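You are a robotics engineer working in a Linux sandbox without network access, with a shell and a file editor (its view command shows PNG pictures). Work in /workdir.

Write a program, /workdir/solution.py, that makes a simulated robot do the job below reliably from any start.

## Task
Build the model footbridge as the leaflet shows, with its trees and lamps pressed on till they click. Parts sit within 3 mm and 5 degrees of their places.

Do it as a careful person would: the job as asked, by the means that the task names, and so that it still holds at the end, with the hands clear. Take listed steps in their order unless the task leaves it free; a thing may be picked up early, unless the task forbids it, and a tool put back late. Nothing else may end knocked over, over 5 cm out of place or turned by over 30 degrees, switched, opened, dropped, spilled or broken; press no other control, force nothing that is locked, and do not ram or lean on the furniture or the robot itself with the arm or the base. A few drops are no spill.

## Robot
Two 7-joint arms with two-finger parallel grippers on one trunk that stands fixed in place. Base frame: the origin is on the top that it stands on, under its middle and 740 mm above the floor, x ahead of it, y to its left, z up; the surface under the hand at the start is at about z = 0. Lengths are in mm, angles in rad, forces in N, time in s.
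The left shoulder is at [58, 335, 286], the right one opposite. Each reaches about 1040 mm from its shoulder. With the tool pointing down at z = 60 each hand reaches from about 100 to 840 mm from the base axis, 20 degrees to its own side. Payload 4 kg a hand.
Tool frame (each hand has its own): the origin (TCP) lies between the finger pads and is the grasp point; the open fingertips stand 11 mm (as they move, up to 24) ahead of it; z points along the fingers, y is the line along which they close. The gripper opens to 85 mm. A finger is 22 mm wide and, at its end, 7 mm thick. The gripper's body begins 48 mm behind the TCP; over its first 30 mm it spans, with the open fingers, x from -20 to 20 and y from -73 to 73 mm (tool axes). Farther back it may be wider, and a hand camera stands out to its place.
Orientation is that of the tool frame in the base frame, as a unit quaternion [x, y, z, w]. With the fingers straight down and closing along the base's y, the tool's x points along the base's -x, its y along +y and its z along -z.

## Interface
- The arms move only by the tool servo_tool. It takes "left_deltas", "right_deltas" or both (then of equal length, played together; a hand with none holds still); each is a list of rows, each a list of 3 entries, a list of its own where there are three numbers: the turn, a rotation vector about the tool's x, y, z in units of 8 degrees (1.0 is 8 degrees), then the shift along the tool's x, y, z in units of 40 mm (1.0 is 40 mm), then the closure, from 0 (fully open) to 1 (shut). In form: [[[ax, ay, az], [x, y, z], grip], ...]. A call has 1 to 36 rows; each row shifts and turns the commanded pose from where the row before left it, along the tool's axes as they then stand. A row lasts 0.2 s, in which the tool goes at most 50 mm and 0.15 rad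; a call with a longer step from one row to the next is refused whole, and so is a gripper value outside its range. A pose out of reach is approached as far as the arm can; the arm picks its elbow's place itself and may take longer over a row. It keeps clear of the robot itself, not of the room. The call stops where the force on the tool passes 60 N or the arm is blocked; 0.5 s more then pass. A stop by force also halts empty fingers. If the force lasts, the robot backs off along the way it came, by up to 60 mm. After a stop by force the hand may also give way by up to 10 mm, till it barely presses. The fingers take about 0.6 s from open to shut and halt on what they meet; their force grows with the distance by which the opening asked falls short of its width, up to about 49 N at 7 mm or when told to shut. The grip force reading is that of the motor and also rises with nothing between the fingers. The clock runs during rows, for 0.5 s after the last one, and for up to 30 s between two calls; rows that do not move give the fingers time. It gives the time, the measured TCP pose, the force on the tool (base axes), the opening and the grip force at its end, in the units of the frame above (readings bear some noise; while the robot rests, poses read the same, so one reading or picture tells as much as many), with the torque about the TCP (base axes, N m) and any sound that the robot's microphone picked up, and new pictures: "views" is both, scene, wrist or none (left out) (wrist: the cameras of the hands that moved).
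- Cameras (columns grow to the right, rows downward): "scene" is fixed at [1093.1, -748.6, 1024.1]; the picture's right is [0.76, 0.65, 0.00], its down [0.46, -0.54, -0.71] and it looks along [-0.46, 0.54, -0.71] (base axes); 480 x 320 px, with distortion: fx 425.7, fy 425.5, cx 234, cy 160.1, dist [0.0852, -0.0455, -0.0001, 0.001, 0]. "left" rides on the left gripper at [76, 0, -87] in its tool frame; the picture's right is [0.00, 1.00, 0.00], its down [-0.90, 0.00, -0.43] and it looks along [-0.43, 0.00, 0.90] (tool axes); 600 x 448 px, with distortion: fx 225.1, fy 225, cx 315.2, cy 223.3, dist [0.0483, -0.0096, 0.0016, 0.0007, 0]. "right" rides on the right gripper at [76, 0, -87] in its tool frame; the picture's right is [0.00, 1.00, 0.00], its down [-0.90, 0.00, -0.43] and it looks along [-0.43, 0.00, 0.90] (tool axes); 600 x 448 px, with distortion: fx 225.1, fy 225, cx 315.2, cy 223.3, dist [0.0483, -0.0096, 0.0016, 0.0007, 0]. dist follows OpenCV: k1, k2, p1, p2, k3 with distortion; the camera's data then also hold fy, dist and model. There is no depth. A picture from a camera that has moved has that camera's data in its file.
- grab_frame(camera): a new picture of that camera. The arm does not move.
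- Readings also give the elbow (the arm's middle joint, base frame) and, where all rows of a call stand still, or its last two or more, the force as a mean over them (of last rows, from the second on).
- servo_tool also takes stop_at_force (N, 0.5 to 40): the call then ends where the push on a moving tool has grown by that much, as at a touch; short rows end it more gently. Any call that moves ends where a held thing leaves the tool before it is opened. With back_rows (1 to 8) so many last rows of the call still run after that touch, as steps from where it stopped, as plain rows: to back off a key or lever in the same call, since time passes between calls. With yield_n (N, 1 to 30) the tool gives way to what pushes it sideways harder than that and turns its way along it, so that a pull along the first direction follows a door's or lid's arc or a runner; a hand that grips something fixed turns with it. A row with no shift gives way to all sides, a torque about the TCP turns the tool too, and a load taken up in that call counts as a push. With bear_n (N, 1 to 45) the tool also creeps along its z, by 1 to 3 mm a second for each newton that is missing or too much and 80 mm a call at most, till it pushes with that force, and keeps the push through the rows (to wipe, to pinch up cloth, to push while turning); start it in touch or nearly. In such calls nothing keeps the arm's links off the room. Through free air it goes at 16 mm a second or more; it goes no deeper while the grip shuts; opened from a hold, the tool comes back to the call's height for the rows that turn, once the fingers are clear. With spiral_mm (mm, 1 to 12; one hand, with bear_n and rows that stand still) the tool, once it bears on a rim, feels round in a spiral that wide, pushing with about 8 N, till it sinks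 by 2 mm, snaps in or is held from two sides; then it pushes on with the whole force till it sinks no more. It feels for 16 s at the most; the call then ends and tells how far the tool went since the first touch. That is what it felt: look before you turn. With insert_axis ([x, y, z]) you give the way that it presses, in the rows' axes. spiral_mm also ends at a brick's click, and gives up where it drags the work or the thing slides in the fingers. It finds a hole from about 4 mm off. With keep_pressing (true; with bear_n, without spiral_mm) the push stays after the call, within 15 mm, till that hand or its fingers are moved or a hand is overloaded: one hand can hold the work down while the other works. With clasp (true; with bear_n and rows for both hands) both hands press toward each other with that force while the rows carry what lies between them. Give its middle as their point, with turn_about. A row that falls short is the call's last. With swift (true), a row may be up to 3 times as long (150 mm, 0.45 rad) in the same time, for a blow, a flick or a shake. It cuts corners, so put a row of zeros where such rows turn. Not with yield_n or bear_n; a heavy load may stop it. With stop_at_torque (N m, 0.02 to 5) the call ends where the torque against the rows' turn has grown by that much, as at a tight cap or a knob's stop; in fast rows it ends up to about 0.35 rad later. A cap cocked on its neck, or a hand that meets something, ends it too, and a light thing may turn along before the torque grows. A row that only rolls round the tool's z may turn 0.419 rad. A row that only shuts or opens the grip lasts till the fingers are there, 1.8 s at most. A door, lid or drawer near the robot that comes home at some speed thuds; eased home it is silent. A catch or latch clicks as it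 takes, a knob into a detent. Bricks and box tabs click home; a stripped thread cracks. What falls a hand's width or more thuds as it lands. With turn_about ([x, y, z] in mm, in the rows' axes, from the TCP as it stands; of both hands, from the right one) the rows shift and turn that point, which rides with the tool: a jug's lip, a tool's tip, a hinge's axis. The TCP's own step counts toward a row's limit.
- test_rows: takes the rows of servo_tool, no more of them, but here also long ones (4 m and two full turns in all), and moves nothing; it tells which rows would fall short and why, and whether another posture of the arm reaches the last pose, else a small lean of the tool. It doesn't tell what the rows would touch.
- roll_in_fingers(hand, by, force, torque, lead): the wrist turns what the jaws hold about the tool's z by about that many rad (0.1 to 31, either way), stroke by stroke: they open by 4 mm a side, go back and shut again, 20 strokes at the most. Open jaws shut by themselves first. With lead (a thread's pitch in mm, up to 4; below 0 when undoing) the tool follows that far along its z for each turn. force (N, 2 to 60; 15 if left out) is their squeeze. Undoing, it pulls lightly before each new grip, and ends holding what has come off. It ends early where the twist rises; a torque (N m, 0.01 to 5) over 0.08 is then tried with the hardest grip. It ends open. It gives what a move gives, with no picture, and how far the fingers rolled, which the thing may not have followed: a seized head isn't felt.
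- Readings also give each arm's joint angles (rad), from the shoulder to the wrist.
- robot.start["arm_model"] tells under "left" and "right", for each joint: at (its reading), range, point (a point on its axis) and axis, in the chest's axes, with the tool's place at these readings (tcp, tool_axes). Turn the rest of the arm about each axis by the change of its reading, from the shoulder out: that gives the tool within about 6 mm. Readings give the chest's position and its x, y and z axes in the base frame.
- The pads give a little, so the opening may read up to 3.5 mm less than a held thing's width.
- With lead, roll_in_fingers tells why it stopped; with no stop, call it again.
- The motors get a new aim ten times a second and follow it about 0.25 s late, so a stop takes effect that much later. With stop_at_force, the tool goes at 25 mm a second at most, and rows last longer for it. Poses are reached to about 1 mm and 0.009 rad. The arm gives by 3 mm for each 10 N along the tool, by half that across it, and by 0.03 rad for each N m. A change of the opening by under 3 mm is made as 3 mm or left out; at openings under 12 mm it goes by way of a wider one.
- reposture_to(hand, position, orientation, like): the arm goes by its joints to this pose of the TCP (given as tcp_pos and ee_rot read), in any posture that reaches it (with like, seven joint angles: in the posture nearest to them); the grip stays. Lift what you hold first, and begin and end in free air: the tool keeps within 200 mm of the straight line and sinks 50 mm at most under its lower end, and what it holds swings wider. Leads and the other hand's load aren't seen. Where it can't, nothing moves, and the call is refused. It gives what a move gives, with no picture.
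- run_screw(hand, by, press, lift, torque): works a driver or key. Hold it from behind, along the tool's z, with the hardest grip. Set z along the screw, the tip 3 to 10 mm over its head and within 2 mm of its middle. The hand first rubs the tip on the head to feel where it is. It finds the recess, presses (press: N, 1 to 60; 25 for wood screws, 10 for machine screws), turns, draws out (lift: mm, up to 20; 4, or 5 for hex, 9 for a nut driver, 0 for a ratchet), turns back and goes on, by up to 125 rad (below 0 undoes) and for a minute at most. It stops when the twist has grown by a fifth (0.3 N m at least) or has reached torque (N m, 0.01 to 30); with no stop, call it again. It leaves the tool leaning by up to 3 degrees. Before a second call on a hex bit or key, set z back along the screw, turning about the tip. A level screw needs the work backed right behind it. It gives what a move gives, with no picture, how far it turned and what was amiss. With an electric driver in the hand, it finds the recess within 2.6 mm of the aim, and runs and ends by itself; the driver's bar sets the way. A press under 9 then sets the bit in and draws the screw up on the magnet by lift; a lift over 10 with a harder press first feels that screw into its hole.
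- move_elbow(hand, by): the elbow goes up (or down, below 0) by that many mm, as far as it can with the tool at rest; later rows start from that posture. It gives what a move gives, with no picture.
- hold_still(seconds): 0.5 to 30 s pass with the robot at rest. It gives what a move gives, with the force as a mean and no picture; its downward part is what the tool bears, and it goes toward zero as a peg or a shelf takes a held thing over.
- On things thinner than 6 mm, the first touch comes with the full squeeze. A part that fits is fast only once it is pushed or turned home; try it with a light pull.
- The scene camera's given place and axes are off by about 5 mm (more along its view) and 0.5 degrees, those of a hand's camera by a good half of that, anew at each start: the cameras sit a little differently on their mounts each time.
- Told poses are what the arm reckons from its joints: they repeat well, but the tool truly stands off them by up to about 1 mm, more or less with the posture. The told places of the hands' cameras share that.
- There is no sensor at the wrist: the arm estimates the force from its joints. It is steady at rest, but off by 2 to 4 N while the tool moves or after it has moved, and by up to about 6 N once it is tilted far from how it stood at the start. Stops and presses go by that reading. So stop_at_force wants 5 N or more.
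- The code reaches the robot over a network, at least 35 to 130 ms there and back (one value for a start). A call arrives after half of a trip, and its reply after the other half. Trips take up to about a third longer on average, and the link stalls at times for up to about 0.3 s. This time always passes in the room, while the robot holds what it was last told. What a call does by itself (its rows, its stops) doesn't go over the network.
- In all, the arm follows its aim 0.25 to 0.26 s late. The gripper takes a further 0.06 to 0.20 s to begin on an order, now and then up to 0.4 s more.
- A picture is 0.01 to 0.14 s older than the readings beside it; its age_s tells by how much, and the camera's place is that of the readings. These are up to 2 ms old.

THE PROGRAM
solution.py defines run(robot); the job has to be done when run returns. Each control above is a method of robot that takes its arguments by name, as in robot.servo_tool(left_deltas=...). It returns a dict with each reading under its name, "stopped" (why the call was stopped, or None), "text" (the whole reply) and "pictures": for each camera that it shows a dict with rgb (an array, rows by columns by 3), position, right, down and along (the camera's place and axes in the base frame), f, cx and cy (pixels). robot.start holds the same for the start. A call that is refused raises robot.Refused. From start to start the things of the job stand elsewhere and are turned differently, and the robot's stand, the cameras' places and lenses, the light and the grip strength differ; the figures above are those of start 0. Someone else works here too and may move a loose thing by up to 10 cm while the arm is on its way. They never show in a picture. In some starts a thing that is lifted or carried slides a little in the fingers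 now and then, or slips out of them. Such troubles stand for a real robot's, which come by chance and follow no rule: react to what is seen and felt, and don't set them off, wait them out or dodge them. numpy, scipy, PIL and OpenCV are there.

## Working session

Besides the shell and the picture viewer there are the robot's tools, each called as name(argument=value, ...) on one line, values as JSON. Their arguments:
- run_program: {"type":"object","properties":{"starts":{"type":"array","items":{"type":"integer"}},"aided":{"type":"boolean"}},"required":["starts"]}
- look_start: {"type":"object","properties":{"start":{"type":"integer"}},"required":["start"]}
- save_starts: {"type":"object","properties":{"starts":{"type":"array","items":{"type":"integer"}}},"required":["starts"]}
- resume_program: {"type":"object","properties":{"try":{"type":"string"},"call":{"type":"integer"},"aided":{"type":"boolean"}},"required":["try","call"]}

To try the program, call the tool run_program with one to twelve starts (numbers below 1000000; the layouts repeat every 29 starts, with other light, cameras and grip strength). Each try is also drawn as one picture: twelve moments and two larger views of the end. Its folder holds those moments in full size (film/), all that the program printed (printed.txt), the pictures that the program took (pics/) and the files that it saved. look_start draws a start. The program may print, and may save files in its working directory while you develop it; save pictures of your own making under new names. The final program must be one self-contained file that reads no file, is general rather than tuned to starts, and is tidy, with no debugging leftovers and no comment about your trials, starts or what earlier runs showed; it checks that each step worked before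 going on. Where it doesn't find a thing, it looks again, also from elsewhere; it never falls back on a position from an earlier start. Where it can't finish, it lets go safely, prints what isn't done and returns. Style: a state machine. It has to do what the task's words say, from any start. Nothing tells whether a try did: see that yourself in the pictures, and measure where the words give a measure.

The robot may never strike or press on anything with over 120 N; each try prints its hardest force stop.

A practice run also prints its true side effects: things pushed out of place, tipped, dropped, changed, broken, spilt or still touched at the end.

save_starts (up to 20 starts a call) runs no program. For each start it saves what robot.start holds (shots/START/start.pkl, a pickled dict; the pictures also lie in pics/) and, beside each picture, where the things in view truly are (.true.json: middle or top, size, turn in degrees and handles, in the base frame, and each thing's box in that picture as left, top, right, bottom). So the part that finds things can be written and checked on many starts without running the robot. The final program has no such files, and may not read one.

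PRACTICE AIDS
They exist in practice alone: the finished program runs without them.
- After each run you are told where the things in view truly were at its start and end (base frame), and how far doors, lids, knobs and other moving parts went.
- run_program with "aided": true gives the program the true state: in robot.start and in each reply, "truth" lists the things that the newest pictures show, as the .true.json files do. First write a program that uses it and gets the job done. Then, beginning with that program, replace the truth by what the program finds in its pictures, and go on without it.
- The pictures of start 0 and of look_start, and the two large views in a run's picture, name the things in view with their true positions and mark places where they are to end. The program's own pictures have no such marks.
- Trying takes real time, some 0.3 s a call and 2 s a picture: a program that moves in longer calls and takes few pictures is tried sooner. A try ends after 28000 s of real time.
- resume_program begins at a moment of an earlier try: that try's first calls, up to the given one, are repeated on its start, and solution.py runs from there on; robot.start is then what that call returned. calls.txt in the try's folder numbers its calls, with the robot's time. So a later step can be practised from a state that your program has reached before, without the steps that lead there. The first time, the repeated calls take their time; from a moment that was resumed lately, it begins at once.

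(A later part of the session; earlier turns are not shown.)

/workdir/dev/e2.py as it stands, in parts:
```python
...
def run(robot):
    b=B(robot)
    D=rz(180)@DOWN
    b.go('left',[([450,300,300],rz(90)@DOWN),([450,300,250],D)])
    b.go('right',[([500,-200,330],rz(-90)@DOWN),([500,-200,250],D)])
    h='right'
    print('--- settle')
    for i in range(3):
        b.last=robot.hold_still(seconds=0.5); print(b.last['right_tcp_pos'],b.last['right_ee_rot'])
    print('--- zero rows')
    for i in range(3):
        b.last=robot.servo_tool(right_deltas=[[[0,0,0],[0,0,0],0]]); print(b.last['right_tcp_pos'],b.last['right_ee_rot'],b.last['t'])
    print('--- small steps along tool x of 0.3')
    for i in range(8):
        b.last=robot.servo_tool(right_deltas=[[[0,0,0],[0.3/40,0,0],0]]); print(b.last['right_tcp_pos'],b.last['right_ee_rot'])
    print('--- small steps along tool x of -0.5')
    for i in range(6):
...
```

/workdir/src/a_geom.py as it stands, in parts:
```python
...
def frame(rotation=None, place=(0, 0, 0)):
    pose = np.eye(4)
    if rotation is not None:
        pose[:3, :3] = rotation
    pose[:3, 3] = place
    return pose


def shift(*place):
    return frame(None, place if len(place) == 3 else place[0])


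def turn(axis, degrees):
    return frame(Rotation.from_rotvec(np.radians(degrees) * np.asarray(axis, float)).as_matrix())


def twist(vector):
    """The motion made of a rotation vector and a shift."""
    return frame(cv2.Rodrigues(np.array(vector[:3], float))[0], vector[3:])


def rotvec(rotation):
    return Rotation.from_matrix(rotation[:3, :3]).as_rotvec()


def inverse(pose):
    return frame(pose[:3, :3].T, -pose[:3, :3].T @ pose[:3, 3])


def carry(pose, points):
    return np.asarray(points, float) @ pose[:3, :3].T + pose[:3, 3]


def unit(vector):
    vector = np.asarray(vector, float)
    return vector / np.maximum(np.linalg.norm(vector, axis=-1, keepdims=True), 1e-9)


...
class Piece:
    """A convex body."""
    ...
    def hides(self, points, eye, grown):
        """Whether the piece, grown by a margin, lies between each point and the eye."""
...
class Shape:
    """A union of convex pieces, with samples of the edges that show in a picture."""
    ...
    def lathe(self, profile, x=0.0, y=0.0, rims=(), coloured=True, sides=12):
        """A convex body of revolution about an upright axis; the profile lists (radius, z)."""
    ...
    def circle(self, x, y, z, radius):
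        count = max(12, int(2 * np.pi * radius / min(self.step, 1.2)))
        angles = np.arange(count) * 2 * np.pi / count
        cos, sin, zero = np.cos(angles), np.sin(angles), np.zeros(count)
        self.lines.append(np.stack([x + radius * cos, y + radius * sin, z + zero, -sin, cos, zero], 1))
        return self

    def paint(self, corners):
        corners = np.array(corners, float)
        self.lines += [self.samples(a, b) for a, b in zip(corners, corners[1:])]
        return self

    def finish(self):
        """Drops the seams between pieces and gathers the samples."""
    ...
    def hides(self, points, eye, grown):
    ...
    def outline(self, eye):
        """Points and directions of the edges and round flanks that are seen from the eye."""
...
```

View /workdir/pics/a.png

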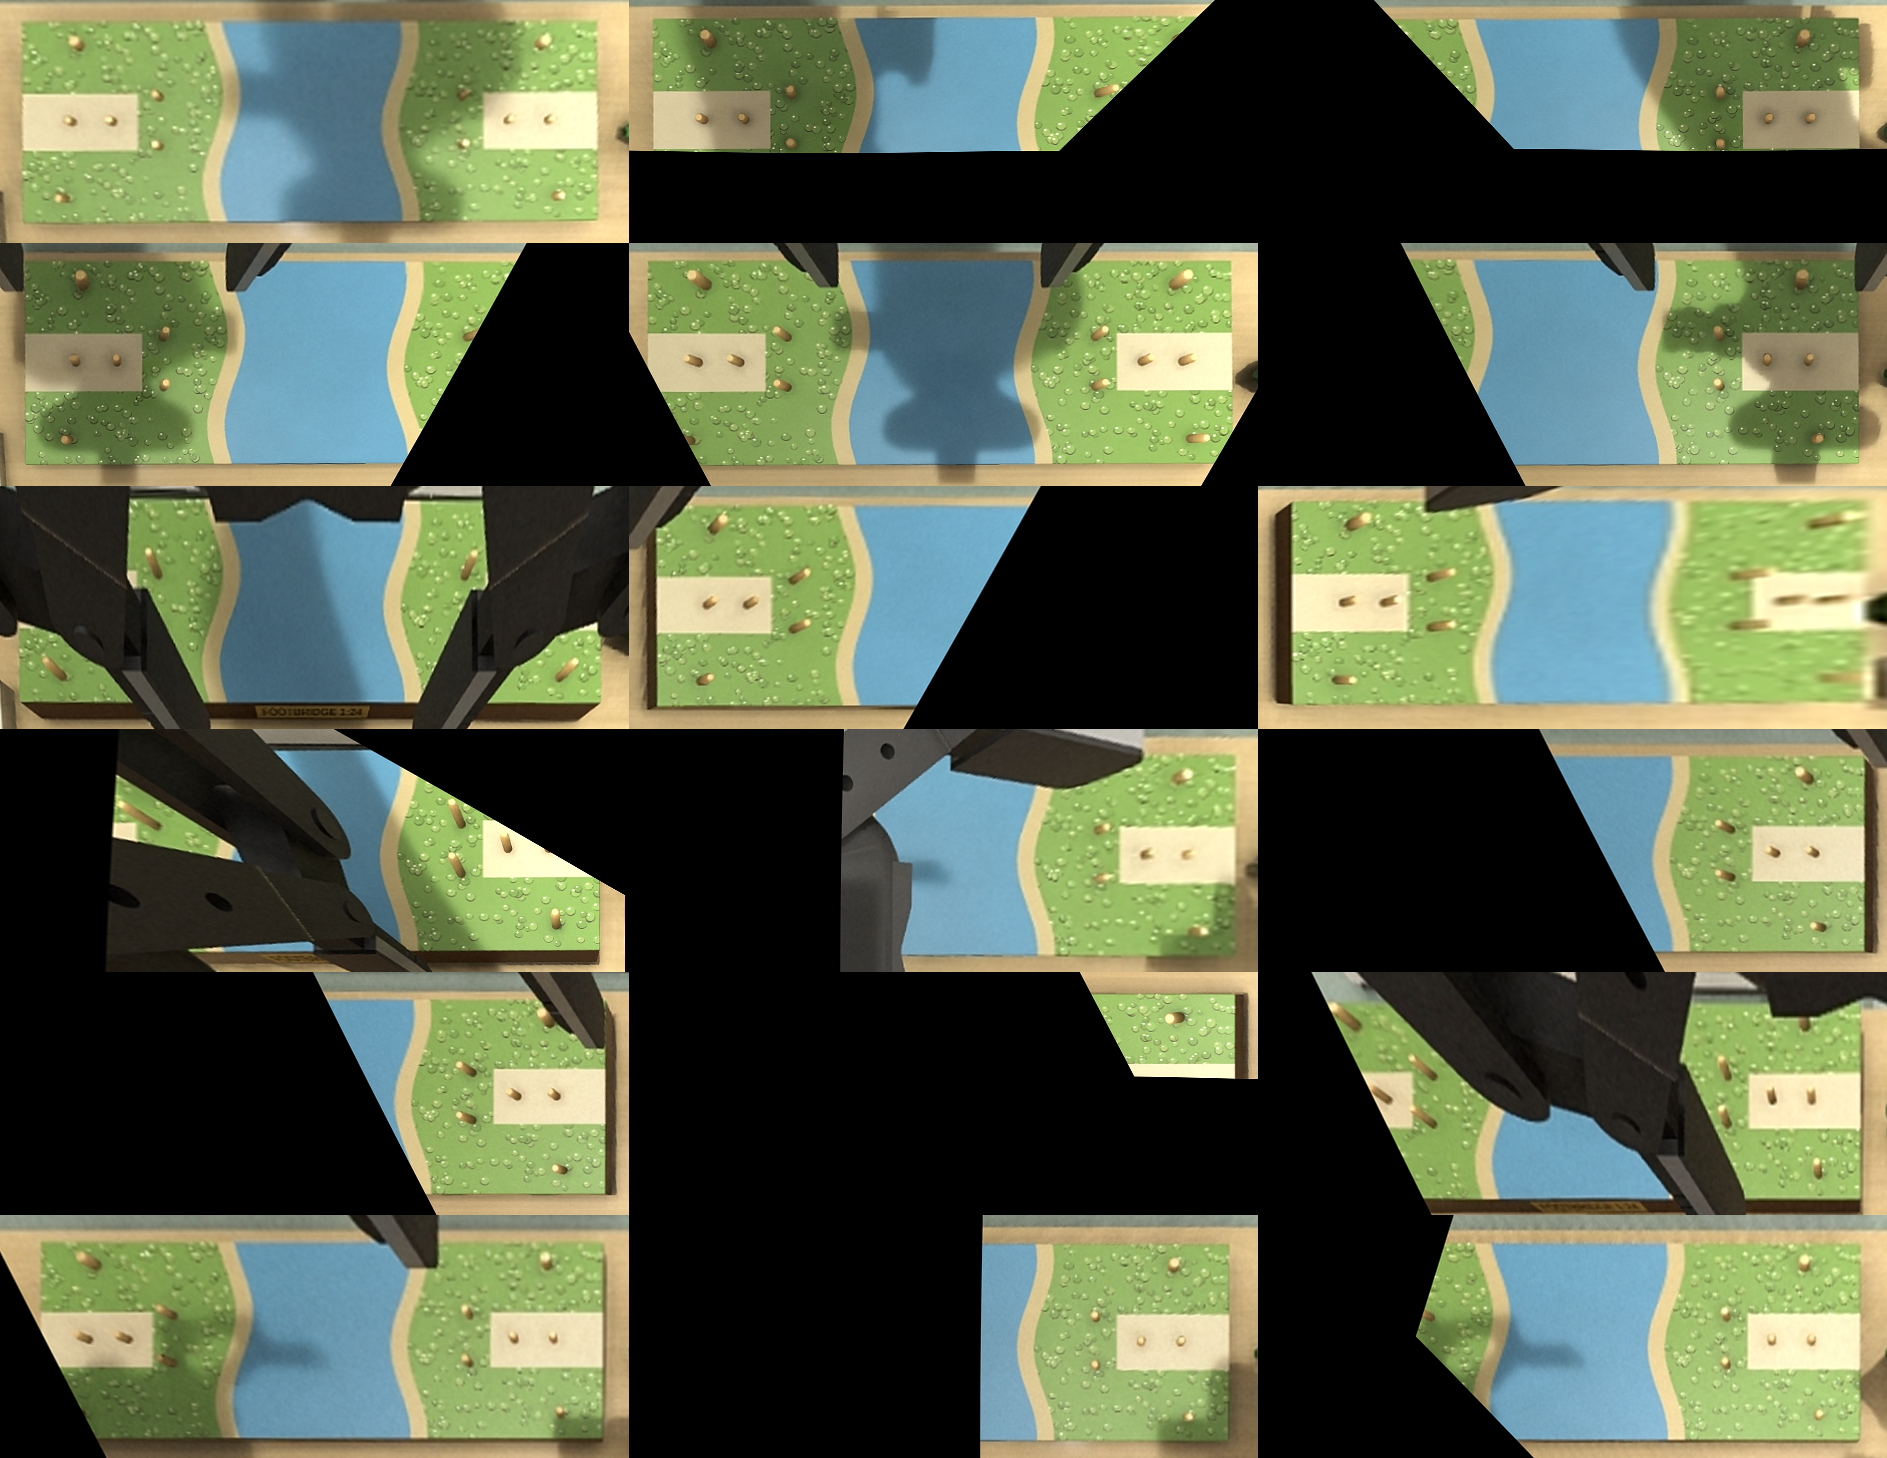

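```bash
cd /workdir; cat > src/c_view.py <<'E'


# ---------------------------------------------------------------- pictures

class Mount:
    """How a camera truly sits, compared with its told place."""

    def __init__(self):
        self.error = np.eye(4)


class View:
    """One picture with its camera; tool and width tell where the camera's own gripper is."""

    def __init__(self, picture, mount, tool=None, width=None):
        self.rgb = np.asarray(picture["rgb"])[:, :, :3]
        self.mount = mount
        axes = np.stack([picture["right"], picture["down"], picture["along"]], 1)
        left, _, right = np.linalg.svd(axes)
        self.told = frame(left @ right, picture["position"])
        self.focal = np.array([picture["f"], picture.get("fy", picture["f"])], float)
        self.centre = np.array([picture["cx"], picture["cy"]], float)
        self.dist = np.array(picture.get("dist", np.zeros(5)), float)
        self.size = np.array(self.rgb.shape[1::-1])
        self.tool, self.width = tool, width
        smooth = cv2.GaussianBlur(self.rgb.astype(np.float32), (0, 0), 0.6)
        self.tone = smooth @ np.array([[0.35, 1.2, -0.5], [0.45, -1.2, -0.5], [0.2, 0, 1.0]], np.float32)
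        self.cache = {}

    @property
    def camera(self):
        return self.told @ self.mount.error

    @property
    def eye(self):
        return self.camera[:3, 3]

    def project(self, points):
        """Pixels of points in the base frame, and whether each lies in the picture."""
        camera = self.camera
        local = (points - camera[:3, 3]) @ camera[:3, :3]
        flat = local[:, :2] / np.maximum(local[:, 2:], 1.0)
        far = np.sum(flat ** 2, 1)
        flat = flat / np.sqrt(np.maximum(far / 3.6, 1))[:, None]
        x, y = flat.T
        r2 = x * x + y * y
        k1, k2, p1, p2, k3 = self.dist
        radial = 1 + r2 * (k1 + r2 * (k2 + r2 * k3))
        pixels = np.stack([x * radial + 2 * p1 * x * y + p2 * (r2 + 2 * x * x),
                           y * radial + p1 * (r2 + 2 * y * y) + 2 * p2 * x * y], 1) * self.focal + self.centre
        inside = (local[:, 2] > 10) & (far < 3.6) & np.all((pixels > 2) & (pixels < self.size - 3), 1)
        return pixels, inside

    def rays(self, pixels):
        matrix = np.array([[self.focal[0], 0, self.centre[0]], [0, self.focal[1], self.centre[1]], [0, 0, 1]])
        flat = cv2.undistortPoints(np.reshape(pixels, (-1, 1, 2)).astype(float), matrix, self.dist)[:, 0]
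        return unit(np.hstack([flat, np.ones((len(flat), 1))]) @ self.camera[:3, :3].T)

    def on_level(self, pixels, height):
        rays = self.rays(pixels)
        return self.eye + rays * ((height - self.eye[2]) / np.minimum(rays[:, 2], -0.02))[:, None]

    def gradient(self, points):
        """Change of the pixel with the point, as an array of 2 x 3 matrices."""
        pixels = self.project(points)[0]
        return np.stack([(self.project(points + 0.05 * axis)[0] - pixels) / 0.05 for axis in (X, Y, Z)], 2)

    def sees(self, points, others=()):
        """Whether points show in the picture, hidden neither by the own gripper nor by other things."""
        seen = self.project(points)[1]
        screens = [(shape, pose, 0.5) for shape, pose in others]
        if self.tool is not None:
            screens.append((gripper_shape(round(self.width)), self.tool, 1.0))
        for shape, pose, grown in screens:
            if seen.any():
                back = inverse(pose)
                seen[seen] = ~shape.hides(carry(back, points[seen]), carry(back, self.eye), grown)
        return seen


def sample(image, pixels):
    """Bilinear lookup of an array of pixels whose last axis is column and row."""
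    grid = np.asarray(pixels, np.float32).reshape(-1, 2)
    count = len(grid)
    grid = np.vstack([grid, np.zeros((-count % 256 if count else 256, 2), np.float32)]).reshape(-1, 256, 2)
    values = cv2.remap(image, grid, None, cv2.INTER_LINEAR, borderMode=cv2.BORDER_REPLICATE)
    return values.reshape(-1, *image.shape[2:])[:count].reshape(np.shape(pixels)[:-1] + image.shape[2:])


def visible_edges(view, shape, pose, others=()):
    """The shape's edge samples that show in a view: points in its own frame, pixels and pixel normals."""
    points, along = shape.outline(carry(inverse(pose), view.eye))
    world = carry(pose, points)
    seen = view.sees(world, others)
    points, world, along = points[seen], world[seen], along[seen] @ pose[:3, :3].T
    pixels = view.project(world)[0]
    tangents = view.project(world + 0.1 * along)[0] - pixels
    lengthy = np.abs(np.sum(along * unit(world - view.eye), 1)) < 0.96
    normals = unit(tangents) @ np.array([[0.0, 1.0], [-1.0, 0.0]])
    return points[lengthy], pixels[lengthy], normals[lengthy]


def scan(image, pixels, normals, reach):
    """The picture along each normal, in half pixels, smoothed along the edge."""
    steps = np.arange(-2 * reach - 2, 2 * reach + 3) / 2
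    line = pixels[:, None] + steps[None, :, None] * normals[:, None]
    side = (normals @ np.array([[0.0, 1.0], [-1.0, 0.0]]))[:, None]
    return (sample(image, line - side) + sample(image, line) + sample(image, line + side)) / 3, steps


def best_peaks(strength, steps, reach):
    """Offset and height of the peak in each row that is both strong and near."""
    middle = strength[:, 1:-1]
    peak = (middle >= strength[:, :-2]) & (middle > strength[:, 2:])
    merit = np.sqrt(np.maximum(middle, 0)) * peak * np.exp(-0.5 * (steps[1:-1] / (0.8 * reach)) ** 2)
    row, best = np.arange(len(middle)), merit.argmax(1)
    before, at, after = strength[row, best], strength[row, best + 1], strength[row, best + 2]
    fine = 0.25 * (before - after) / np.minimum(before - 2 * at + after, -1e-9)
    return steps[best + 1] + np.clip(fine, -0.5, 0.5), at * (merit[row, best] > 0)


def match_edges(view, pixels, normals, reach):
    """Offsets along the normals to the picture's edges, and a weight for each."""
    tones, steps = scan(view.tone, pixels, normals, reach)
    strength = np.linalg.norm(tones[:, 2:] - tones[:, :-2], axis=2)
    offsets, height = best_peaks(strength, steps[1:-1], reach)
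    contrast = height / (tones[:, :, 0].mean(1) + 40)
    return offsets, contrast ** 2 / (contrast ** 2 + 0.05 ** 2)


class Prior:
    """What is known of a pose beforehand: spreads of turn (degrees) and shift (mm) in the given axes."""

    def __init__(self, pose, degrees, mm, axes=np.eye(3), about=(0, 0, 0)):
        self.pose, self.about = pose, np.array(about, float)
        self.scale = np.zeros((6, 6))
        self.scale[:3, :3] = axes[:3, :3].T / (np.radians(degrees) * np.ones(3))[:, None]
        self.scale[3:, 3:] = axes[:3, :3].T / (mm * np.ones(3))[:, None]

    def residual(self, pose):
        moved = carry(pose, self.about) - carry(self.pose, self.about)
        return self.scale @ np.concatenate([rotvec(pose[:3, :3] @ self.pose[:3, :3].T), moved])


def fit(views, shape, pose, prior, reaches=(4, 3, 2, 2), others=(), calibrate=False, match=None):
    """Moves a pose till the shape's edges lie on the pictures' edges; with calibrate, the mount moves too."""
    mount = views[0].mount
    mount_scale = np.diag([1 / 0.01] * 3 + [1 / 4.0] * 3)
    for reach in reaches:
        matches = []
        for view in views:
            points, pixels, normals = visible_edges(view, shape, pose, others)
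            if len(points) > 3:
                offsets, weights = (match(view, pose, pixels, normals, reach) if match
                                    else match_edges(view, pixels, normals, reach))
                pull = np.einsum("ni,nij->nj", normals, view.gradient(carry(pose, points)))
                matches.append((view, points, pixels + offsets[:, None] * normals, normals, weights, pull))
        if not matches:
            return pose
        for spread in (0.8 * reach, 0.5 * reach, 0.3 * reach, 0.25 * reach):
            pivot = carry(pose, prior.about)
            system, wanted = np.zeros((12, 12)), np.zeros(12)
            for view, points, targets, normals, weights, pull in matches:
                world = carry(pose, points)
                misses = np.sum((targets - view.project(world)[0]) * normals, 1)
                rows = np.hstack([np.cross(world - pivot, pull), pull, np.zeros((len(pull), 6))])
                if calibrate:
                    axes = view.camera[:3, :3]
                    rows[:, 6:] = -np.hstack([np.cross(world - view.eye, pull) @ axes, pull @ axes])
                weighted = rows * (weights / (1 + (misses / spread) ** 2) ** 2)[:, None]
                system += weighted.T @ rows
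                wanted += weighted.T @ misses
            system[:6, :6] += prior.scale.T @ prior.scale
            wanted[:6] -= prior.scale.T @ prior.residual(pose)
            system[6:, 6:] += mount_scale ** 2
            if calibrate:
                wanted[6:] -= mount_scale ** 2 @ np.concatenate([rotvec(mount.error), mount.error[:3, 3]])
            step = np.linalg.solve(system, wanted)
            pose = shift(pivot) @ twist(step[:6]) @ shift(-pivot) @ pose
            if calibrate:
                mount.error = mount.error @ twist(step[6:])
    return pose


def edge_support(views, shape, pose, others=()):
    """The share of the shape's visible edges that the pictures bear out, and how many samples showed."""
    total = count = 0
    for view in views:
        points, pixels, normals = visible_edges(view, shape, pose, others)
        if len(points):
            offsets, weights = match_edges(view, pixels, normals, 2)
            total += np.sum(weights * np.exp(-0.5 * (offsets / 0.7) ** 2))
            count += len(points)
    return total / max(count, 1), count
E
cat > src/b_kit.py <<'E'


# ---------------------------------------------------------------- the gripper

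def fingertip(width):
    """How far the fingertips stand ahead of the TCP at an opening."""
    return -33 + np.sqrt(57.5 ** 2 - (width / 2 - 5.7) ** 2)


@lru_cache(maxsize=None)
def gripper_shape(width):
    """The gripper in its tool frame, as it hides things from its own camera."""
    shape = Shape()
    half, tip = width / 2, fingertip(width)

    def slab(reach, outline, sign):
        shape.pieces.append(Piece([[x, sign * y, z] for x in (-reach, reach) for y, z in outline]))

    for sign in (-1, 1):
        slab(11, [(half, tip), (half + 7.5, tip), (half + 7.5, tip - 38), (half, tip - 38)], sign)
        slab(8, [(half + 7, tip - 3), (half + 13, tip - 20), (half + 15, tip - 48), (half + 2, tip - 48)], sign)
        slab(19.5, [(half + 2, tip - 39), (half + 13, tip - 39), (half + 15, tip - 46), (half + 1, tip - 46),
                    (6, -78), (20, -84)], sign)
        slab(14, [(half + 8, tip - 42), (half + 31, tip - 46), (half + 33, tip - 54), (half + 8, tip - 54)], sign)
        knuckle = 68 - 0.11 * (85 - width), -87 + 0.39 * (85 - width)
        slab(14, [(half + 19, tip - 48), (half + 32, tip - 48), knuckle, (knuckle[0], knuckle[1] - 8), (25, -90)], sign)
    shape.box(-30, 30, -25, 25, -90, -63, edges=False)
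    return shape.finish()


# ---------------------------------------------------------------- the kit

def peg(shape, x, y, z, radius, height):
    return shape.lathe([(radius, z), (radius, z + height - 2.5), (radius - 1.3, z + height)], x, y, rims=(2,),
                       coloured=False, sides=8)


def baseboard_shape():
    shape = Shape(3.0).box(-200, 200, -70, 70, 0, 12, edges=False)
    shape.paint([(-200, -70, 12), (200, -70, 12), (200, 70, 12), (-200, 70, 12), (-200, -70, 12)])
    for end in (-1, 1):
        shape.paint([(end * x, y, 12) for x, y in ((200, -20), (120, -20), (120, 20), (200, 20))])
    return shape.finish()
E
cat > dev/meas.py <<'E'
import sys,pickle,glob,time
for f in ['a_geom','b_kit','c_view']: exec(open(f'/workdir/src/{f}.py').read())
np.set_printoptions(precision=2, suppress=True, linewidth=160)
MOUNT={'left':Mount(),'right':Mount()}
def V(f,hand):
    d=pickle.load(open(f,'rb')); L=d['last']
    tool=frame(Rotation.from_quat(L[hand+'_ee_rot']).as_matrix(),L[hand+'_tcp_pos'])
    v=View(d['pic'],MOUNT[hand],tool,L[hand+'_width']); v.name=f.split('/')[-1][:-4]; v.hand=hand; v.last=L
    return v
def ortho(s,T,x0,x1,y0,y1,res):
    xs=np.arange(x0,x1,res);ys=np.arange(y1,y0,-res); gx,gy=np.meshgrid(xs,ys)
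    u,ok=s.project(carry(T,np.c_[gx.ravel(),gy.ravel(),0*gx.ravel()])); u[~ok]=-100; u=u.reshape(*gx.shape,2).astype(np.float32)
    return cv2.remap(np.ascontiguousarray(s.rgb),u[...,0],u[...,1],cv2.INTER_CUBIC)
def grid(im,x0,x1,y0,y1,res,step=10):
    im=im.copy(); o=im.copy()
    for x in np.arange(np.ceil(x0/step)*step,x1,step):
        c=int(round((x-x0)/res)); cv2.line(o,(c,0),(c,im.shape[0]),(0,255,255),1); cv2.putText(im,'%d'%x,(c+2,12),0,0.4,(255,0,255),1);cv2.putText(o,'%d'%x,(c+2,12),0,0.4,(255,0,255),1)
    for y in np.arange(np.ceil(y0/step)*step,y1,step):
        r=int(round((y1-y)/res)); cv2.line(o,(0,r),(im.shape[1],r),(0,255,255),1); cv2.putText(im,'%d'%y,(2,r-2),0,0.4,(255,0,255),1);cv2.putText(o,'%d'%y,(2,r-2),0,0.4,(255,0,255),1)
    return cv2.addWeighted(im,0.65,o,0.35,0)
def og(v,T,x0,x1,y0,y1,res,step=10,gain=1): return grid(np.clip(ortho(v,T,x0,x1,y0,y1,res)*float(gain),0,255).astype(np.uint8),x0,x1,y0,y1,res,step)
def load(run,names,hand): return [V(f'/workdir/runs/{run}/{n}.pkl',hand) for n in names.split()]
def tile(ims,cols,out='/workdir/pics/a.png'):
    h=max(i.shape[0] for i in ims);w=max(i.shape[1] for i in ims); rows=(len(ims)+cols-1)//cols
    W=np.zeros((rows*h,cols*w,3),np.uint8)
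    for k,i in enumerate(ims): W[k//cols*h:k//cols*h+i.shape[0],k%cols*w:k%cols*w+i.shape[1]]=i
    cv2.imwrite(out,W[:,:,::-1])
def overlay(v,items,size=470,others=(),pad=8,box=None,gain=1):
    us=[visible_edges(v,s,T,others)[1] for s,T in items]; al=np.vstack(us)
    if box is None:
        if len(al)==0: return np.zeros((size,size,3),np.uint8)
        c=(al.min(0)+al.max(0))/2; r=(al.max(0)-al.min(0)).max()/2+pad
    else: c,r=np.array(box[:2]),box[2]
    sc=size/(2*r); M=np.array([[sc,0,size/2-sc*c[0]],[0,sc,size/2-sc*c[1]]])
    im=cv2.warpAffine(np.clip(v.rgb*float(gain),0,255).astype(np.uint8),M,(size,size),flags=cv2.INTER_CUBIC)
    for k,u in enumerate(us):
        for p in u@M[:,:2].T+M[:,2]: cv2.circle(im,tuple(np.round(p*16).astype(int)),14,[(0,255,255),(255,0,255),(255,255,0),(255,255,255)][k%4],-1,cv2.LINE_AA,4)
    cv2.putText(im,getattr(v,'name',''),(3,14),0,0.5,(255,0,255),1)
    return im
def show(T): 
    return '%s rot %s'%(T[:3,3],np.degrees(Rotation.from_matrix(T[:3,:3]).as_euler('xyz')))
E
cat > dev/ba.py <<'E'
exec(open('/workdir/dev/meas.py').read())
VR=load('003_start0','v0 leaf3 leaf4 top0 top1 top2 top3 top5','right')+load('004_start0','c1 c3 g90_0 c2 c4','right')
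VL=load('003_start0','l0 l1 l5','left')+load('004_start0','own180_85 own90_85 own135_0 own270_85 pier_in own90_34','left')
BASE=shift(455,-70,12)@turn(Z,90)
sh=baseboard_shape()
for VS in (VR,VL):
    t=time.time()
    T=fit(VS,sh,BASE,Prior(BASE,[.02,.02,.2],[1,1,.1]),(14,10,7,5,3,2,2),calibrate=True)
    print(show(T),show(VS[0].mount.error),time.time()-t)
    for v in VS:
        Tv=fit([v],sh,T,Prior(T,.5,2))
        print(v.name,'%.2f %d'%edge_support([v],sh,T),'%.2f %d'%edge_support([v],sh,Tv),show(inverse(T)@Tv))
pickle.dump({k:m.error for k,m in MOUNT.items()},open('/workdir/dev/mount0.pkl','wb'))
ims=[]
for v in [VR[3],VL[-1],VL[-4],VL[-2]]:
    gx,gy=np.meshgrid(np.arange(600),np.arange(448)); P=v.eye+v.rays(np.c_[gx.ravel(),gy.ravel()])*400
    m=v.sees(P).reshape(448,600).astype(np.uint8); im=cv2.resize(np.clip(v.rgb*1.5,0,255).astype(np.uint8),None,fx=1.5,fy=1.5); m=cv2.resize(m,None,fx=1.5,fy=1.5)
    im[cv2.morphologyEx(m,cv2.MORPH_GRADIENT,np.ones((2,2)))>0]=(255,0,255); ims.append(im[300:])
tile(ims,2)
E
python3 dev/ba.py
```

```text
[455.22 -69.47  12.06] rot [-0.02 -0.   90.03] [-0.58 -3.01  2.4 ] rot [-0.25 -0.39  0.01] 0.19846630096435547
v0 0.76 494 0.80 494 [-0.04 -0.1  -1.27] rot [-0.28  0.03  0.07]
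leaf3 0.23 196 0.82 224 [ 0.03  2.25 -1.13] rot [-0.1   0.1   0.12]
leaf4 0.39 175 0.84 175 [-0.18  0.88 -0.08] rot [ 0.18 -0.02  0.07]
top0 0.73 302 0.79 302 [-0.2   0.01 -0.56] rot [-0.07 -0.06 -0.02]
top1 0.76 421 0.82 420 [-0.06 -0.22  0.34] rot [-0.23 -0.03  0.02]
top2 0.79 272 0.79 272 [ 0.03 -0.02  0.04] rot [-0.19  0.05  0.04]
top3 0.73 208 0.76 208 [-0.06  0.26  0.08] rot [0.06 0.02 0.05]
top5 0.82 246 0.88 246 [ 0.31 -0.25 -0.23] rot [-0.3  -0.22 -0.22]
c1 0.80 473 0.83 473 [ 0.65  0.14 -0.17] rot [-0.3  -0.03 -0.1 ]
c3 0.85 141 0.91 142 [ 0.08  0.19 -0.11] rot [-0.1  -0.19 -0.25]
g90_0 0.58 217 0.82 219 [ 3.52 -0.21  0.99] rot [-0.01 -0.19  0.06]
c2 0.83 109 0.94 109 [-0.25 -0.02  0.02] rot [-0.12  0.1  -0.1 ]
c4 0.23 95 0.70 93 [-0.06 -0.08  1.21] rot [0.21 0.03 0.1 ]
[455.3 -70.2  12. ] rot [-0.01  0.01 89.85] [ 1.76  0.96 -5.19] rot [-0.02 -0.02  0.13] 0.14308857917785645
l0 0.85 234 0.87 234 [-0.52 -0.14 -0.26] rot [-0.1   0.19  0.09]
l1 0.82 193 0.87 192 [-0.31 -0.22  0.57] rot [-0.26  0.17  0.12]
l5 0.75 278 0.82 278 [ 0.07 -0.11  0.71] rot [ 0.05  0.08 -0.04]
own180_85 0.84 433 0.86 431 [-0.14 -0.22 -0.08] rot [-0.39  0.13  0.06]
own90_85 0.81 230 0.82 230 [-0.01  0.19 -0.62] rot [ 0.04 -0.1  -0.08]
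own135_0 0.86 293 0.87 293 [ 0.21  0.05 -0.22] rot [-0.11  0.11  0.05]
own270_85 0.78 407 0.79 409 [ 0.23  0.16 -0.21] rot [-0.03  0.05 -0.04]
pier_in 0.80 142 0.84 144 [-0.16  0.36 -1.09] rot [0.18 0.11 0.01]
own90_34 0.79 229 0.81 230 [ 0.26  0.4  -0.83] rot [ 0.01 -0.04 -0.01]
```

View /workdir/pics/a.png

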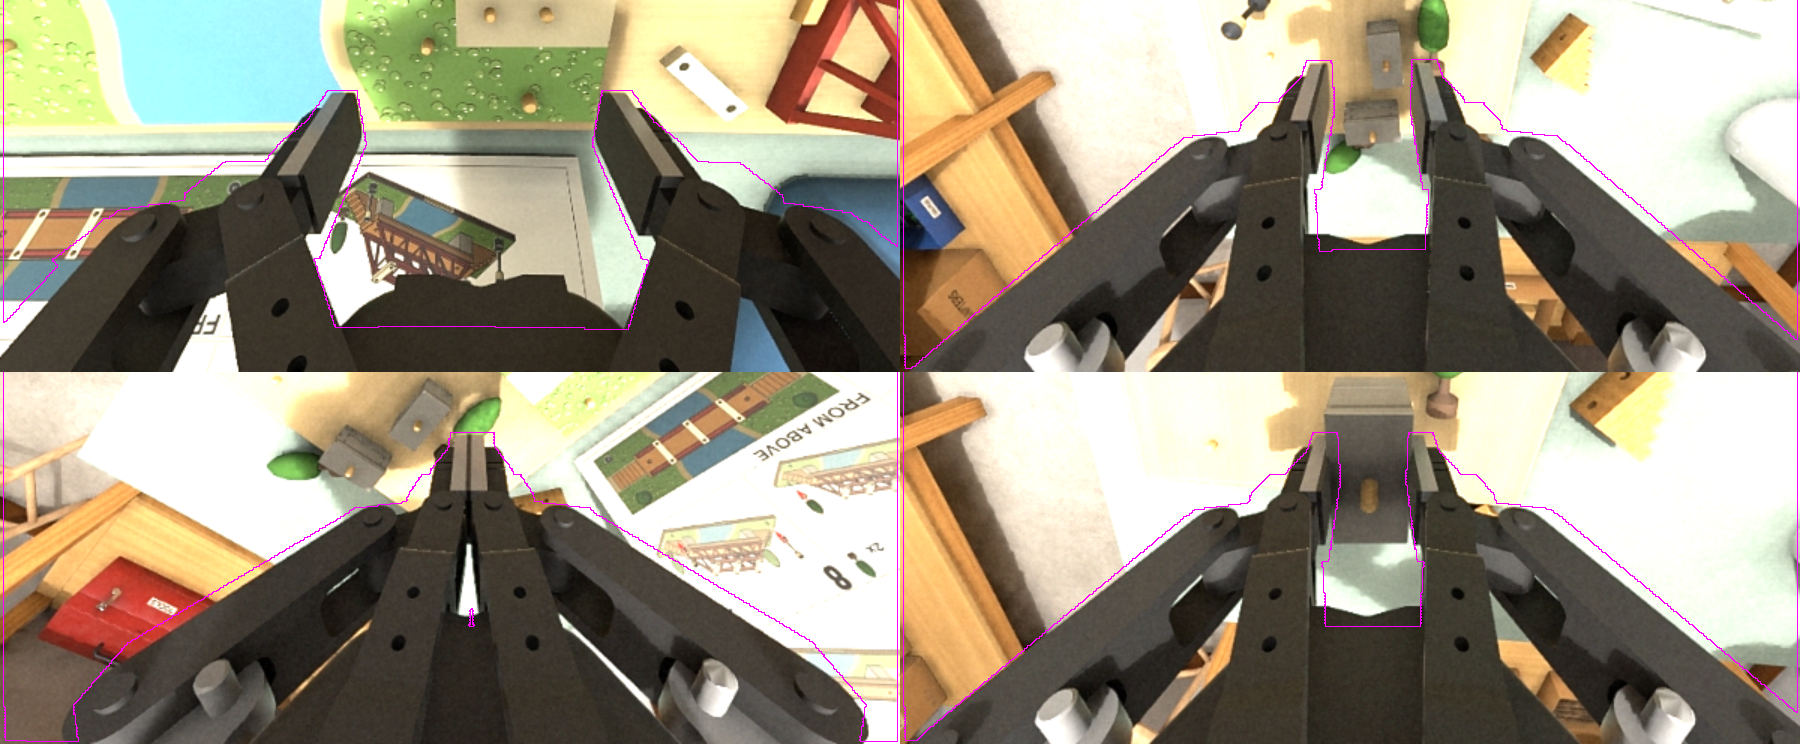

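```bash
cd /workdir; cat > dev/m1.py <<'E'
exec(open('/workdir/dev/meas.py').read())
for k,e in pickle.load(open('/workdir/dev/mount0.pkl','rb')).items(): MOUNT[k].error=e
BASE=shift(455,-70,12)@turn(Z,90)
sh=baseboard_shape()
def selfcal(v):
    T=fit([v],sh,BASE,Prior(BASE,.3,1.5),(5,3,2,2))
    v.told=BASE@inverse(T)@v.told; v.tool=BASE@inverse(T)@v.tool
    return v
VS=[selfcal(v) for v in load('003_start0','leaf3 leaf4 top0 top1 top2 top3 top5','right')+load('004_start0','c1 c3 c2','right')+load('003_start0','l0 l1','left')+load('004_start0','pier_in','left')]
from scipy.optimize import minimize
def shapefit(make,x0,views,T,prior=None,iters=6,others=()):
    x=np.array(x0,float)
    for it in range(iters):
        reach=[4,3,2,2,2,2,2,2][it]
        s=make(x)
        if prior: T=fit(views,s,T,prior,(reach,2),others)
        A=[];b=[]
        ss=[make(x+0.1*e) for e in np.eye(len(x))]
        from scipy.spatial import cKDTree
        for v in views:
            P,u,n=visible_edges(v,s,T,others)
            if len(P)<4: continue
            off,w=match_edges(v,u,n,reach); w=np.sqrt(w/(1+(off/(.3*reach))**2)**2)
            J=[]
            for s2 in ss:
                P2,u2,n2=visible_edges(v,s2,T,others)
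                d,i=cKDTree(np.c_[P2,n2**2*3]).query(np.c_[P,n**2*3])
                j=np.sum((u2[i]-u)*n2[i],1)*np.sign(np.sum(n*n2[i],1))/0.1; w=w*(d<1.3); J.append(j)
            G=np.einsum('ni,nij->nj',n,v.gradient(carry(T,P)))
            J=np.array(J).T
            if prior: J=np.c_[J,np.cross(carry(T,P)-T[:3,3],G),G]
            A.append(J*w[:,None]);b.append(off*w)
        A=np.vstack(A);b=np.concatenate(b); H=A.T@A+0.5*np.eye(A.shape[1])
        if prior: H[-6:,-6:]+=prior.scale.T@prior.scale
        x+=np.linalg.solve(H,A.T@b)[:len(x)]
    return x,T
def mkpeg(p):
    x,y,r,h,rt,c=p
    return Shape(1).lathe([(r,12),(r,12+h-c),(rt,12+h)],x,y,rims=(2,),sides=24).finish()
if __name__=='__main__':
  ims=[]
  for g in [(105,18,3,14),(105,-18,3,14),(-105,18,3,14),(-105,-18,3,14),(137,0,3,9),(165,0,3,9),(-137,0,3,9),(-165,0,3,9),(160,50,3.5,12),(-160,50,3.5,12),(172,-50,3,12),(-172,-50,3,12)]:
    x,_=shapefit(mkpeg,list(g)+[2,2],VS,BASE,iters=8)
    s=mkpeg(x); print(g,x,'%.2f %d'%edge_support(VS,s,BASE))
    if g[0]>0:
        for v in (VS[1],VS[3],VS[4],VS[8],VS[11],VS[12]): ims.append(overlay(v,[(s,BASE)],200))
  tile(ims,9)
E
python3 dev/m1.py
```

```text
(105, 18, 3, 14) [105.13  16.86   2.93  13.65   1.21   5.75] 0.63 353
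(105, -18, 3, 14) [105.14 -17.18   2.95  13.51   2.01   2.85] 0.50 276
(-105, 18, 3, 14) [-104.92   16.91    2.94   12.15    0.86    3.71] 0.68 200
(-105, -18, 3, 14) [-104.95  -17.26    2.98   10.58    2.12    2.96] 0.81 169
(137, 0, 3, 9) [137.13  -0.15   2.98   7.66   1.84   1.38] 0.64 212
(165, 0, 3, 9) [165.14  -0.07   2.99   7.67   1.83   1.42] 0.69 176
(-137, 0, 3, 9) [-137.04   -0.18    3.01    7.79    1.9     1.84] 0.73 132
(-165, 0, 3, 9) [-165.09   -0.18    3.02    7.85    1.9     2.03] 0.72 136
(160, 50, 3.5, 12) [160.25  53.11   3.92   9.45   3.04   1.72] 0.79 275
(-160, 50, 3.5, 12) [-160.11   52.92    3.93    9.52    2.97    1.38] 0.83 190
(172, -50, 3, 12) [172.5  -49.91   2.69  10.46   2.03   1.85] 0.23 244
(-172, -50, 3, 12) [-171.52  -49.57    2.51   10.84    1.64    2.42] 0.29 101
```

View /workdir/pics/a.png

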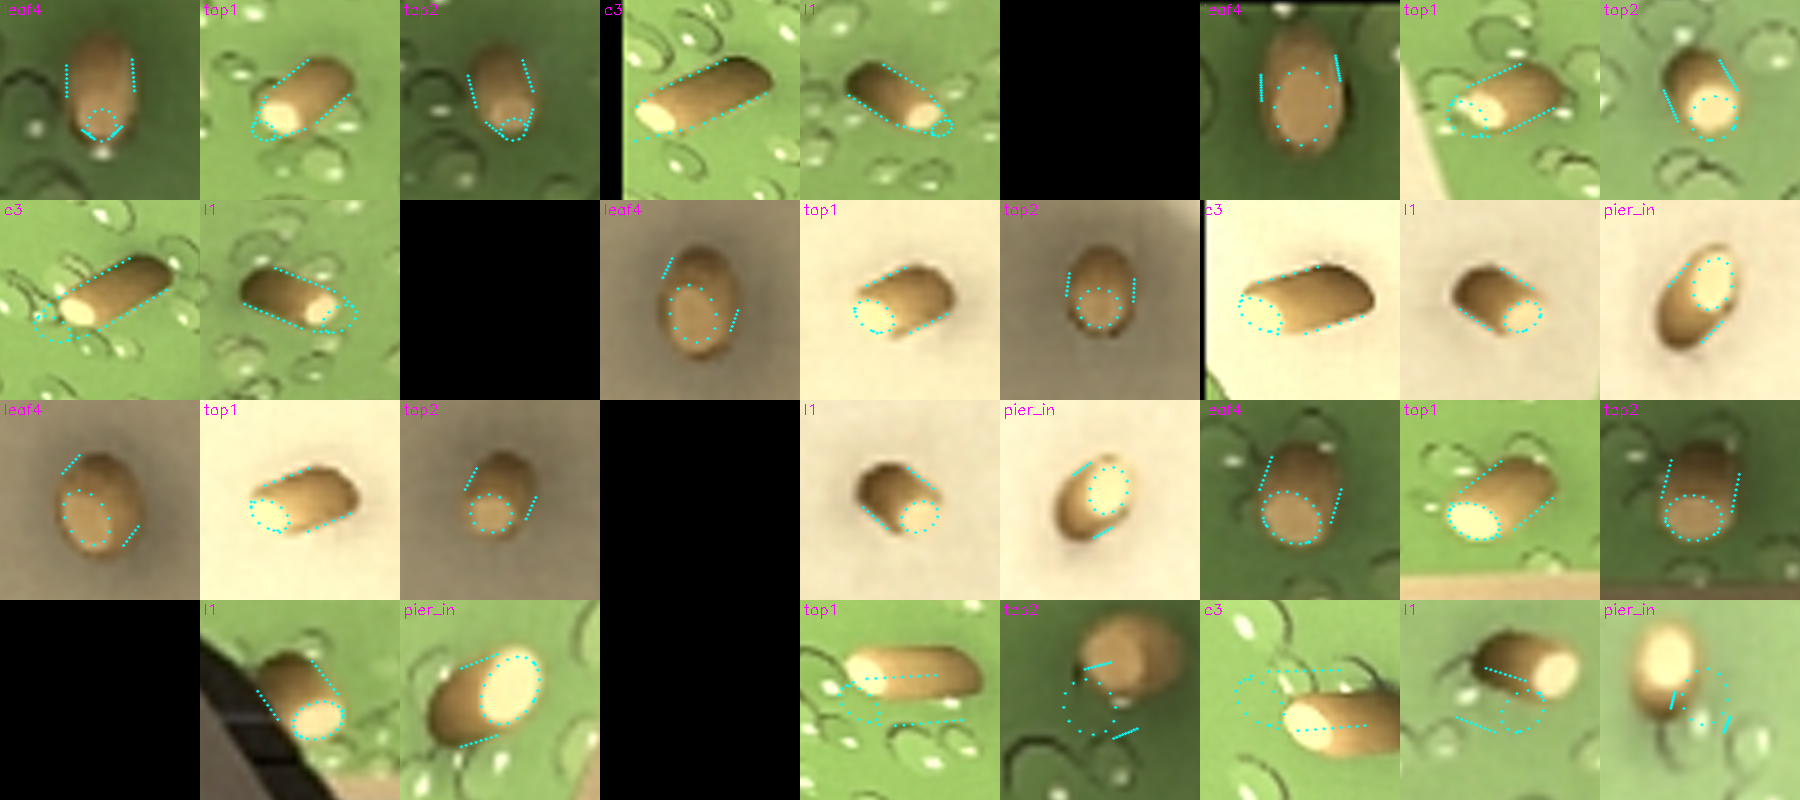

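```bash
cd /workdir; cat > dev/ba.py <<'E'
exec(open('/workdir/dev/meas.py').read())
VR=load('003_start0','v0 leaf1 leaf2 leaf4 top0 top1 top2 top3 top5','right')+load('004_start0','c1 c3 g90_0 g180_0 c2 c4','right')
VL=load('003_start0','l0 l1 l5','left')+load('004_start0','own180_85 own90_85 own135_0 own270_85 pier_in own90_34','left')
sh=baseboard_shape()
for z in (12,14,16):
  BASE=shift(455,-70,z)@turn(Z,90)
  for VS in (VR,VL):
    VS[0].mount.error=np.eye(4)
    T=fit(VS,sh,BASE,Prior(BASE,[.02,.02,.2],[1,1,.01]),(14,10,7,5,3,2,2),calibrate=True)
    print(z,show(T),show(VS[0].mount.error),edge_support(VS,sh,T))
T=fit(VR,sh,BASE,Prior(BASE,[.02,.02,.2],[1,1,5]),(5,3,2,2,2),calibrate=True);print(show(T),show(VR[0].mount.error))
pickle.dump({k:m.error for k,m in MOUNT.items()},open('/workdir/dev/mount0.pkl','wb'))
S=shift(525,-70,0)@turn(Z,90)@turn(X,90)
ims=[og(VR[7],S,-100,100,0,40,0.12,4,2)]
S=shift(455,-270,0)@turn(X,90)
ims+=[og(VR[9],S,-100,100,0,40,0.12,4,2)]
tile(ims,1)
E
python3 dev/ba.py
```

```text
12 [455.16 -69.52  12.  ] rot [-0.02 -0.   90.04] [-0.61 -2.86  2.36] rot [-0.21 -0.38 -0.  ] (np.float64(0.6778650814696134), 3620)
12 [455.29 -70.2   12.  ] rot [-0.01  0.01 89.85] [ 1.77  0.96 -5.19] rot [-0.02 -0.02  0.13] (np.float64(0.812885571305443), 2437)
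14 [455.11 -69.53  14.  ] rot [-0.01 -0.02 90.03] [-0.62 -2.03  0.56] rot [-0.24 -0.39  0.02] (np.float64(0.7529109884663577), 3563)
14 [455.29 -70.2   14.  ] rot [-0.01  0.01 89.85] [ 1.77  1.81 -7.  ] rot [-0.02 -0.02  0.13] (np.float64(0.8194557022322101), 2394)
16 [455.28 -69.61  16.  ] rot [-0.02 -0.01 89.99] [-0.49 -1.38 -0.96] rot [-0.3  -0.42  0.06] (np.float64(0.753478965498375), 3491)
16 [455.26 -70.19  16.  ] rot [-0.01  0.01 89.85] [ 1.8   2.58 -8.84] rot [-0.04 -0.03  0.14] (np.float64(0.8259298547263011), 2305)
[455.16 -69.55  15.03] rot [-0.01 -0.02 89.99] [-0.54 -1.68 -0.21] rot [-0.28 -0.41  0.05]
```

View /workdir/pics/a.png

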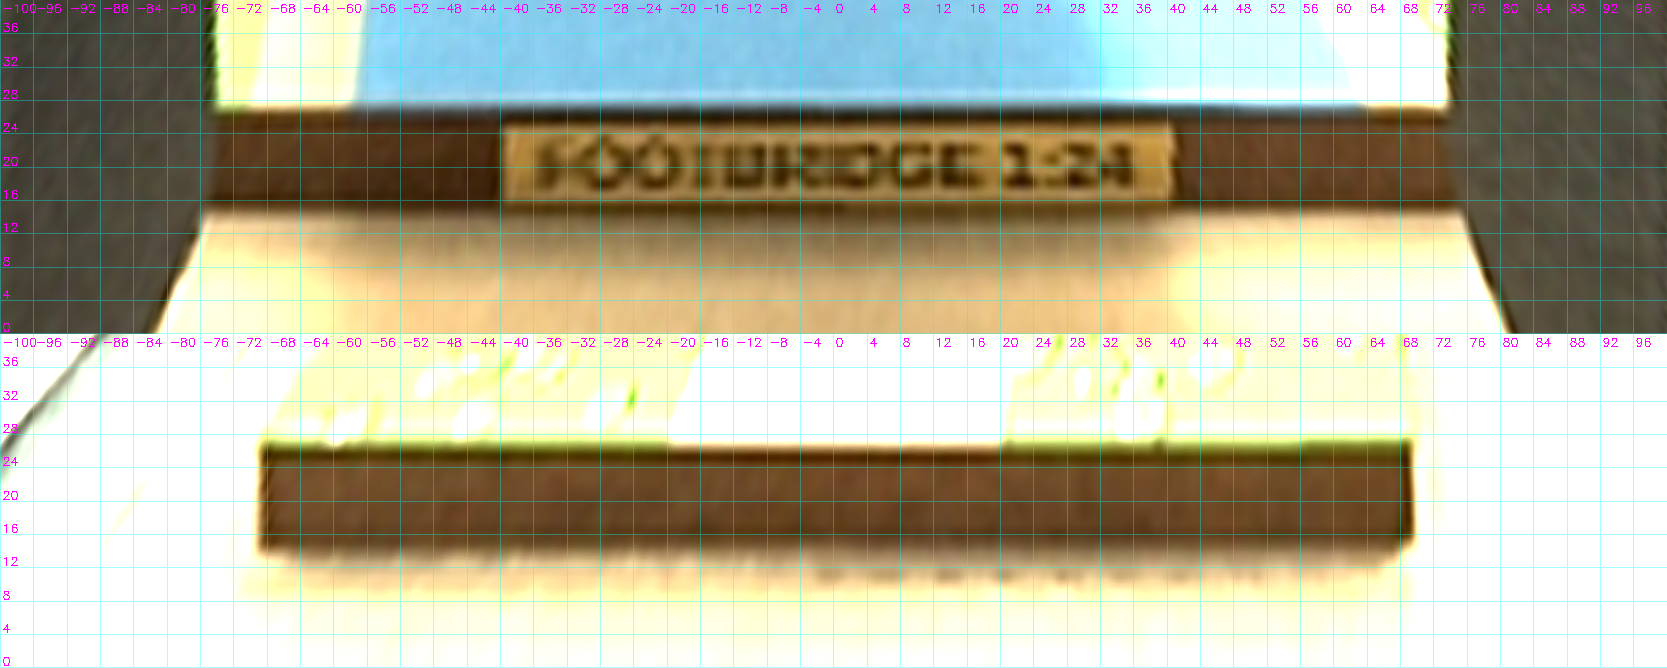

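```bash
cd /workdir; sed -i 's/^T=fit(VR,sh,BASE,Prior(BASE,\[.02,.02,.2\],\[1,1,5\]).*$//' dev/ba.py; python3 dev/ba.py >/dev/null; sed -i 's/BASE=shift(455,-70,12)/BASE=shift(455,-70,16)/' dev/m1.py; cat > dev/m2.py <<'E'
__name__='x'
exec(open('/workdir/dev/m1.py').read())
for g in [(105,17,3,10),(-105,-17,3,10),(171,-53,3,10),(-171,-53,3,10)]:
    x,_=shapefit(mkpeg,list(g)+[2,2],VS,BASE,iters=8)
    s=mkpeg(x); print(g,x,'%.2f %d'%edge_support(VS,s,BASE))
c0,c1,c2,c3,c4=load('004_start0','c0 c1 c2 c3 c4','right')
selfcal(c0) if 0 else 0
t3,=load('003_start0','top3','right')
TR=shift(505,-383,12)@turn(X,90)
DK=shift(610,-70,27)@turn(Z,90)
ims=[og(c0,TR,-125,125,-5,90,0.14,5,1.8),og(t3,DK,-130,0,-34,34,0.14,5,1.1)]
ims[1]=np.hstack([ims[1],og(c2,DK,20,130,-34,34,0.14,5,1.1)])
tile(ims,1)
E
python3 dev/m2.py
```

```text
(105, 17, 3, 10) [105.1   16.89   2.95  10.34   1.98   1.49] 0.74 283
(-105, -17, 3, 10) [-105.04  -17.23    2.99   10.3     2.08    2.95] 0.82 159
(171, -53, 3, 10) [170.22 -53.26   2.94  10.23   2.07   2.16] 0.77 240
(-171, -53, 3, 10) [-170.19  -53.25    3.1    10.21    1.89    2.62] 0.76 100
```

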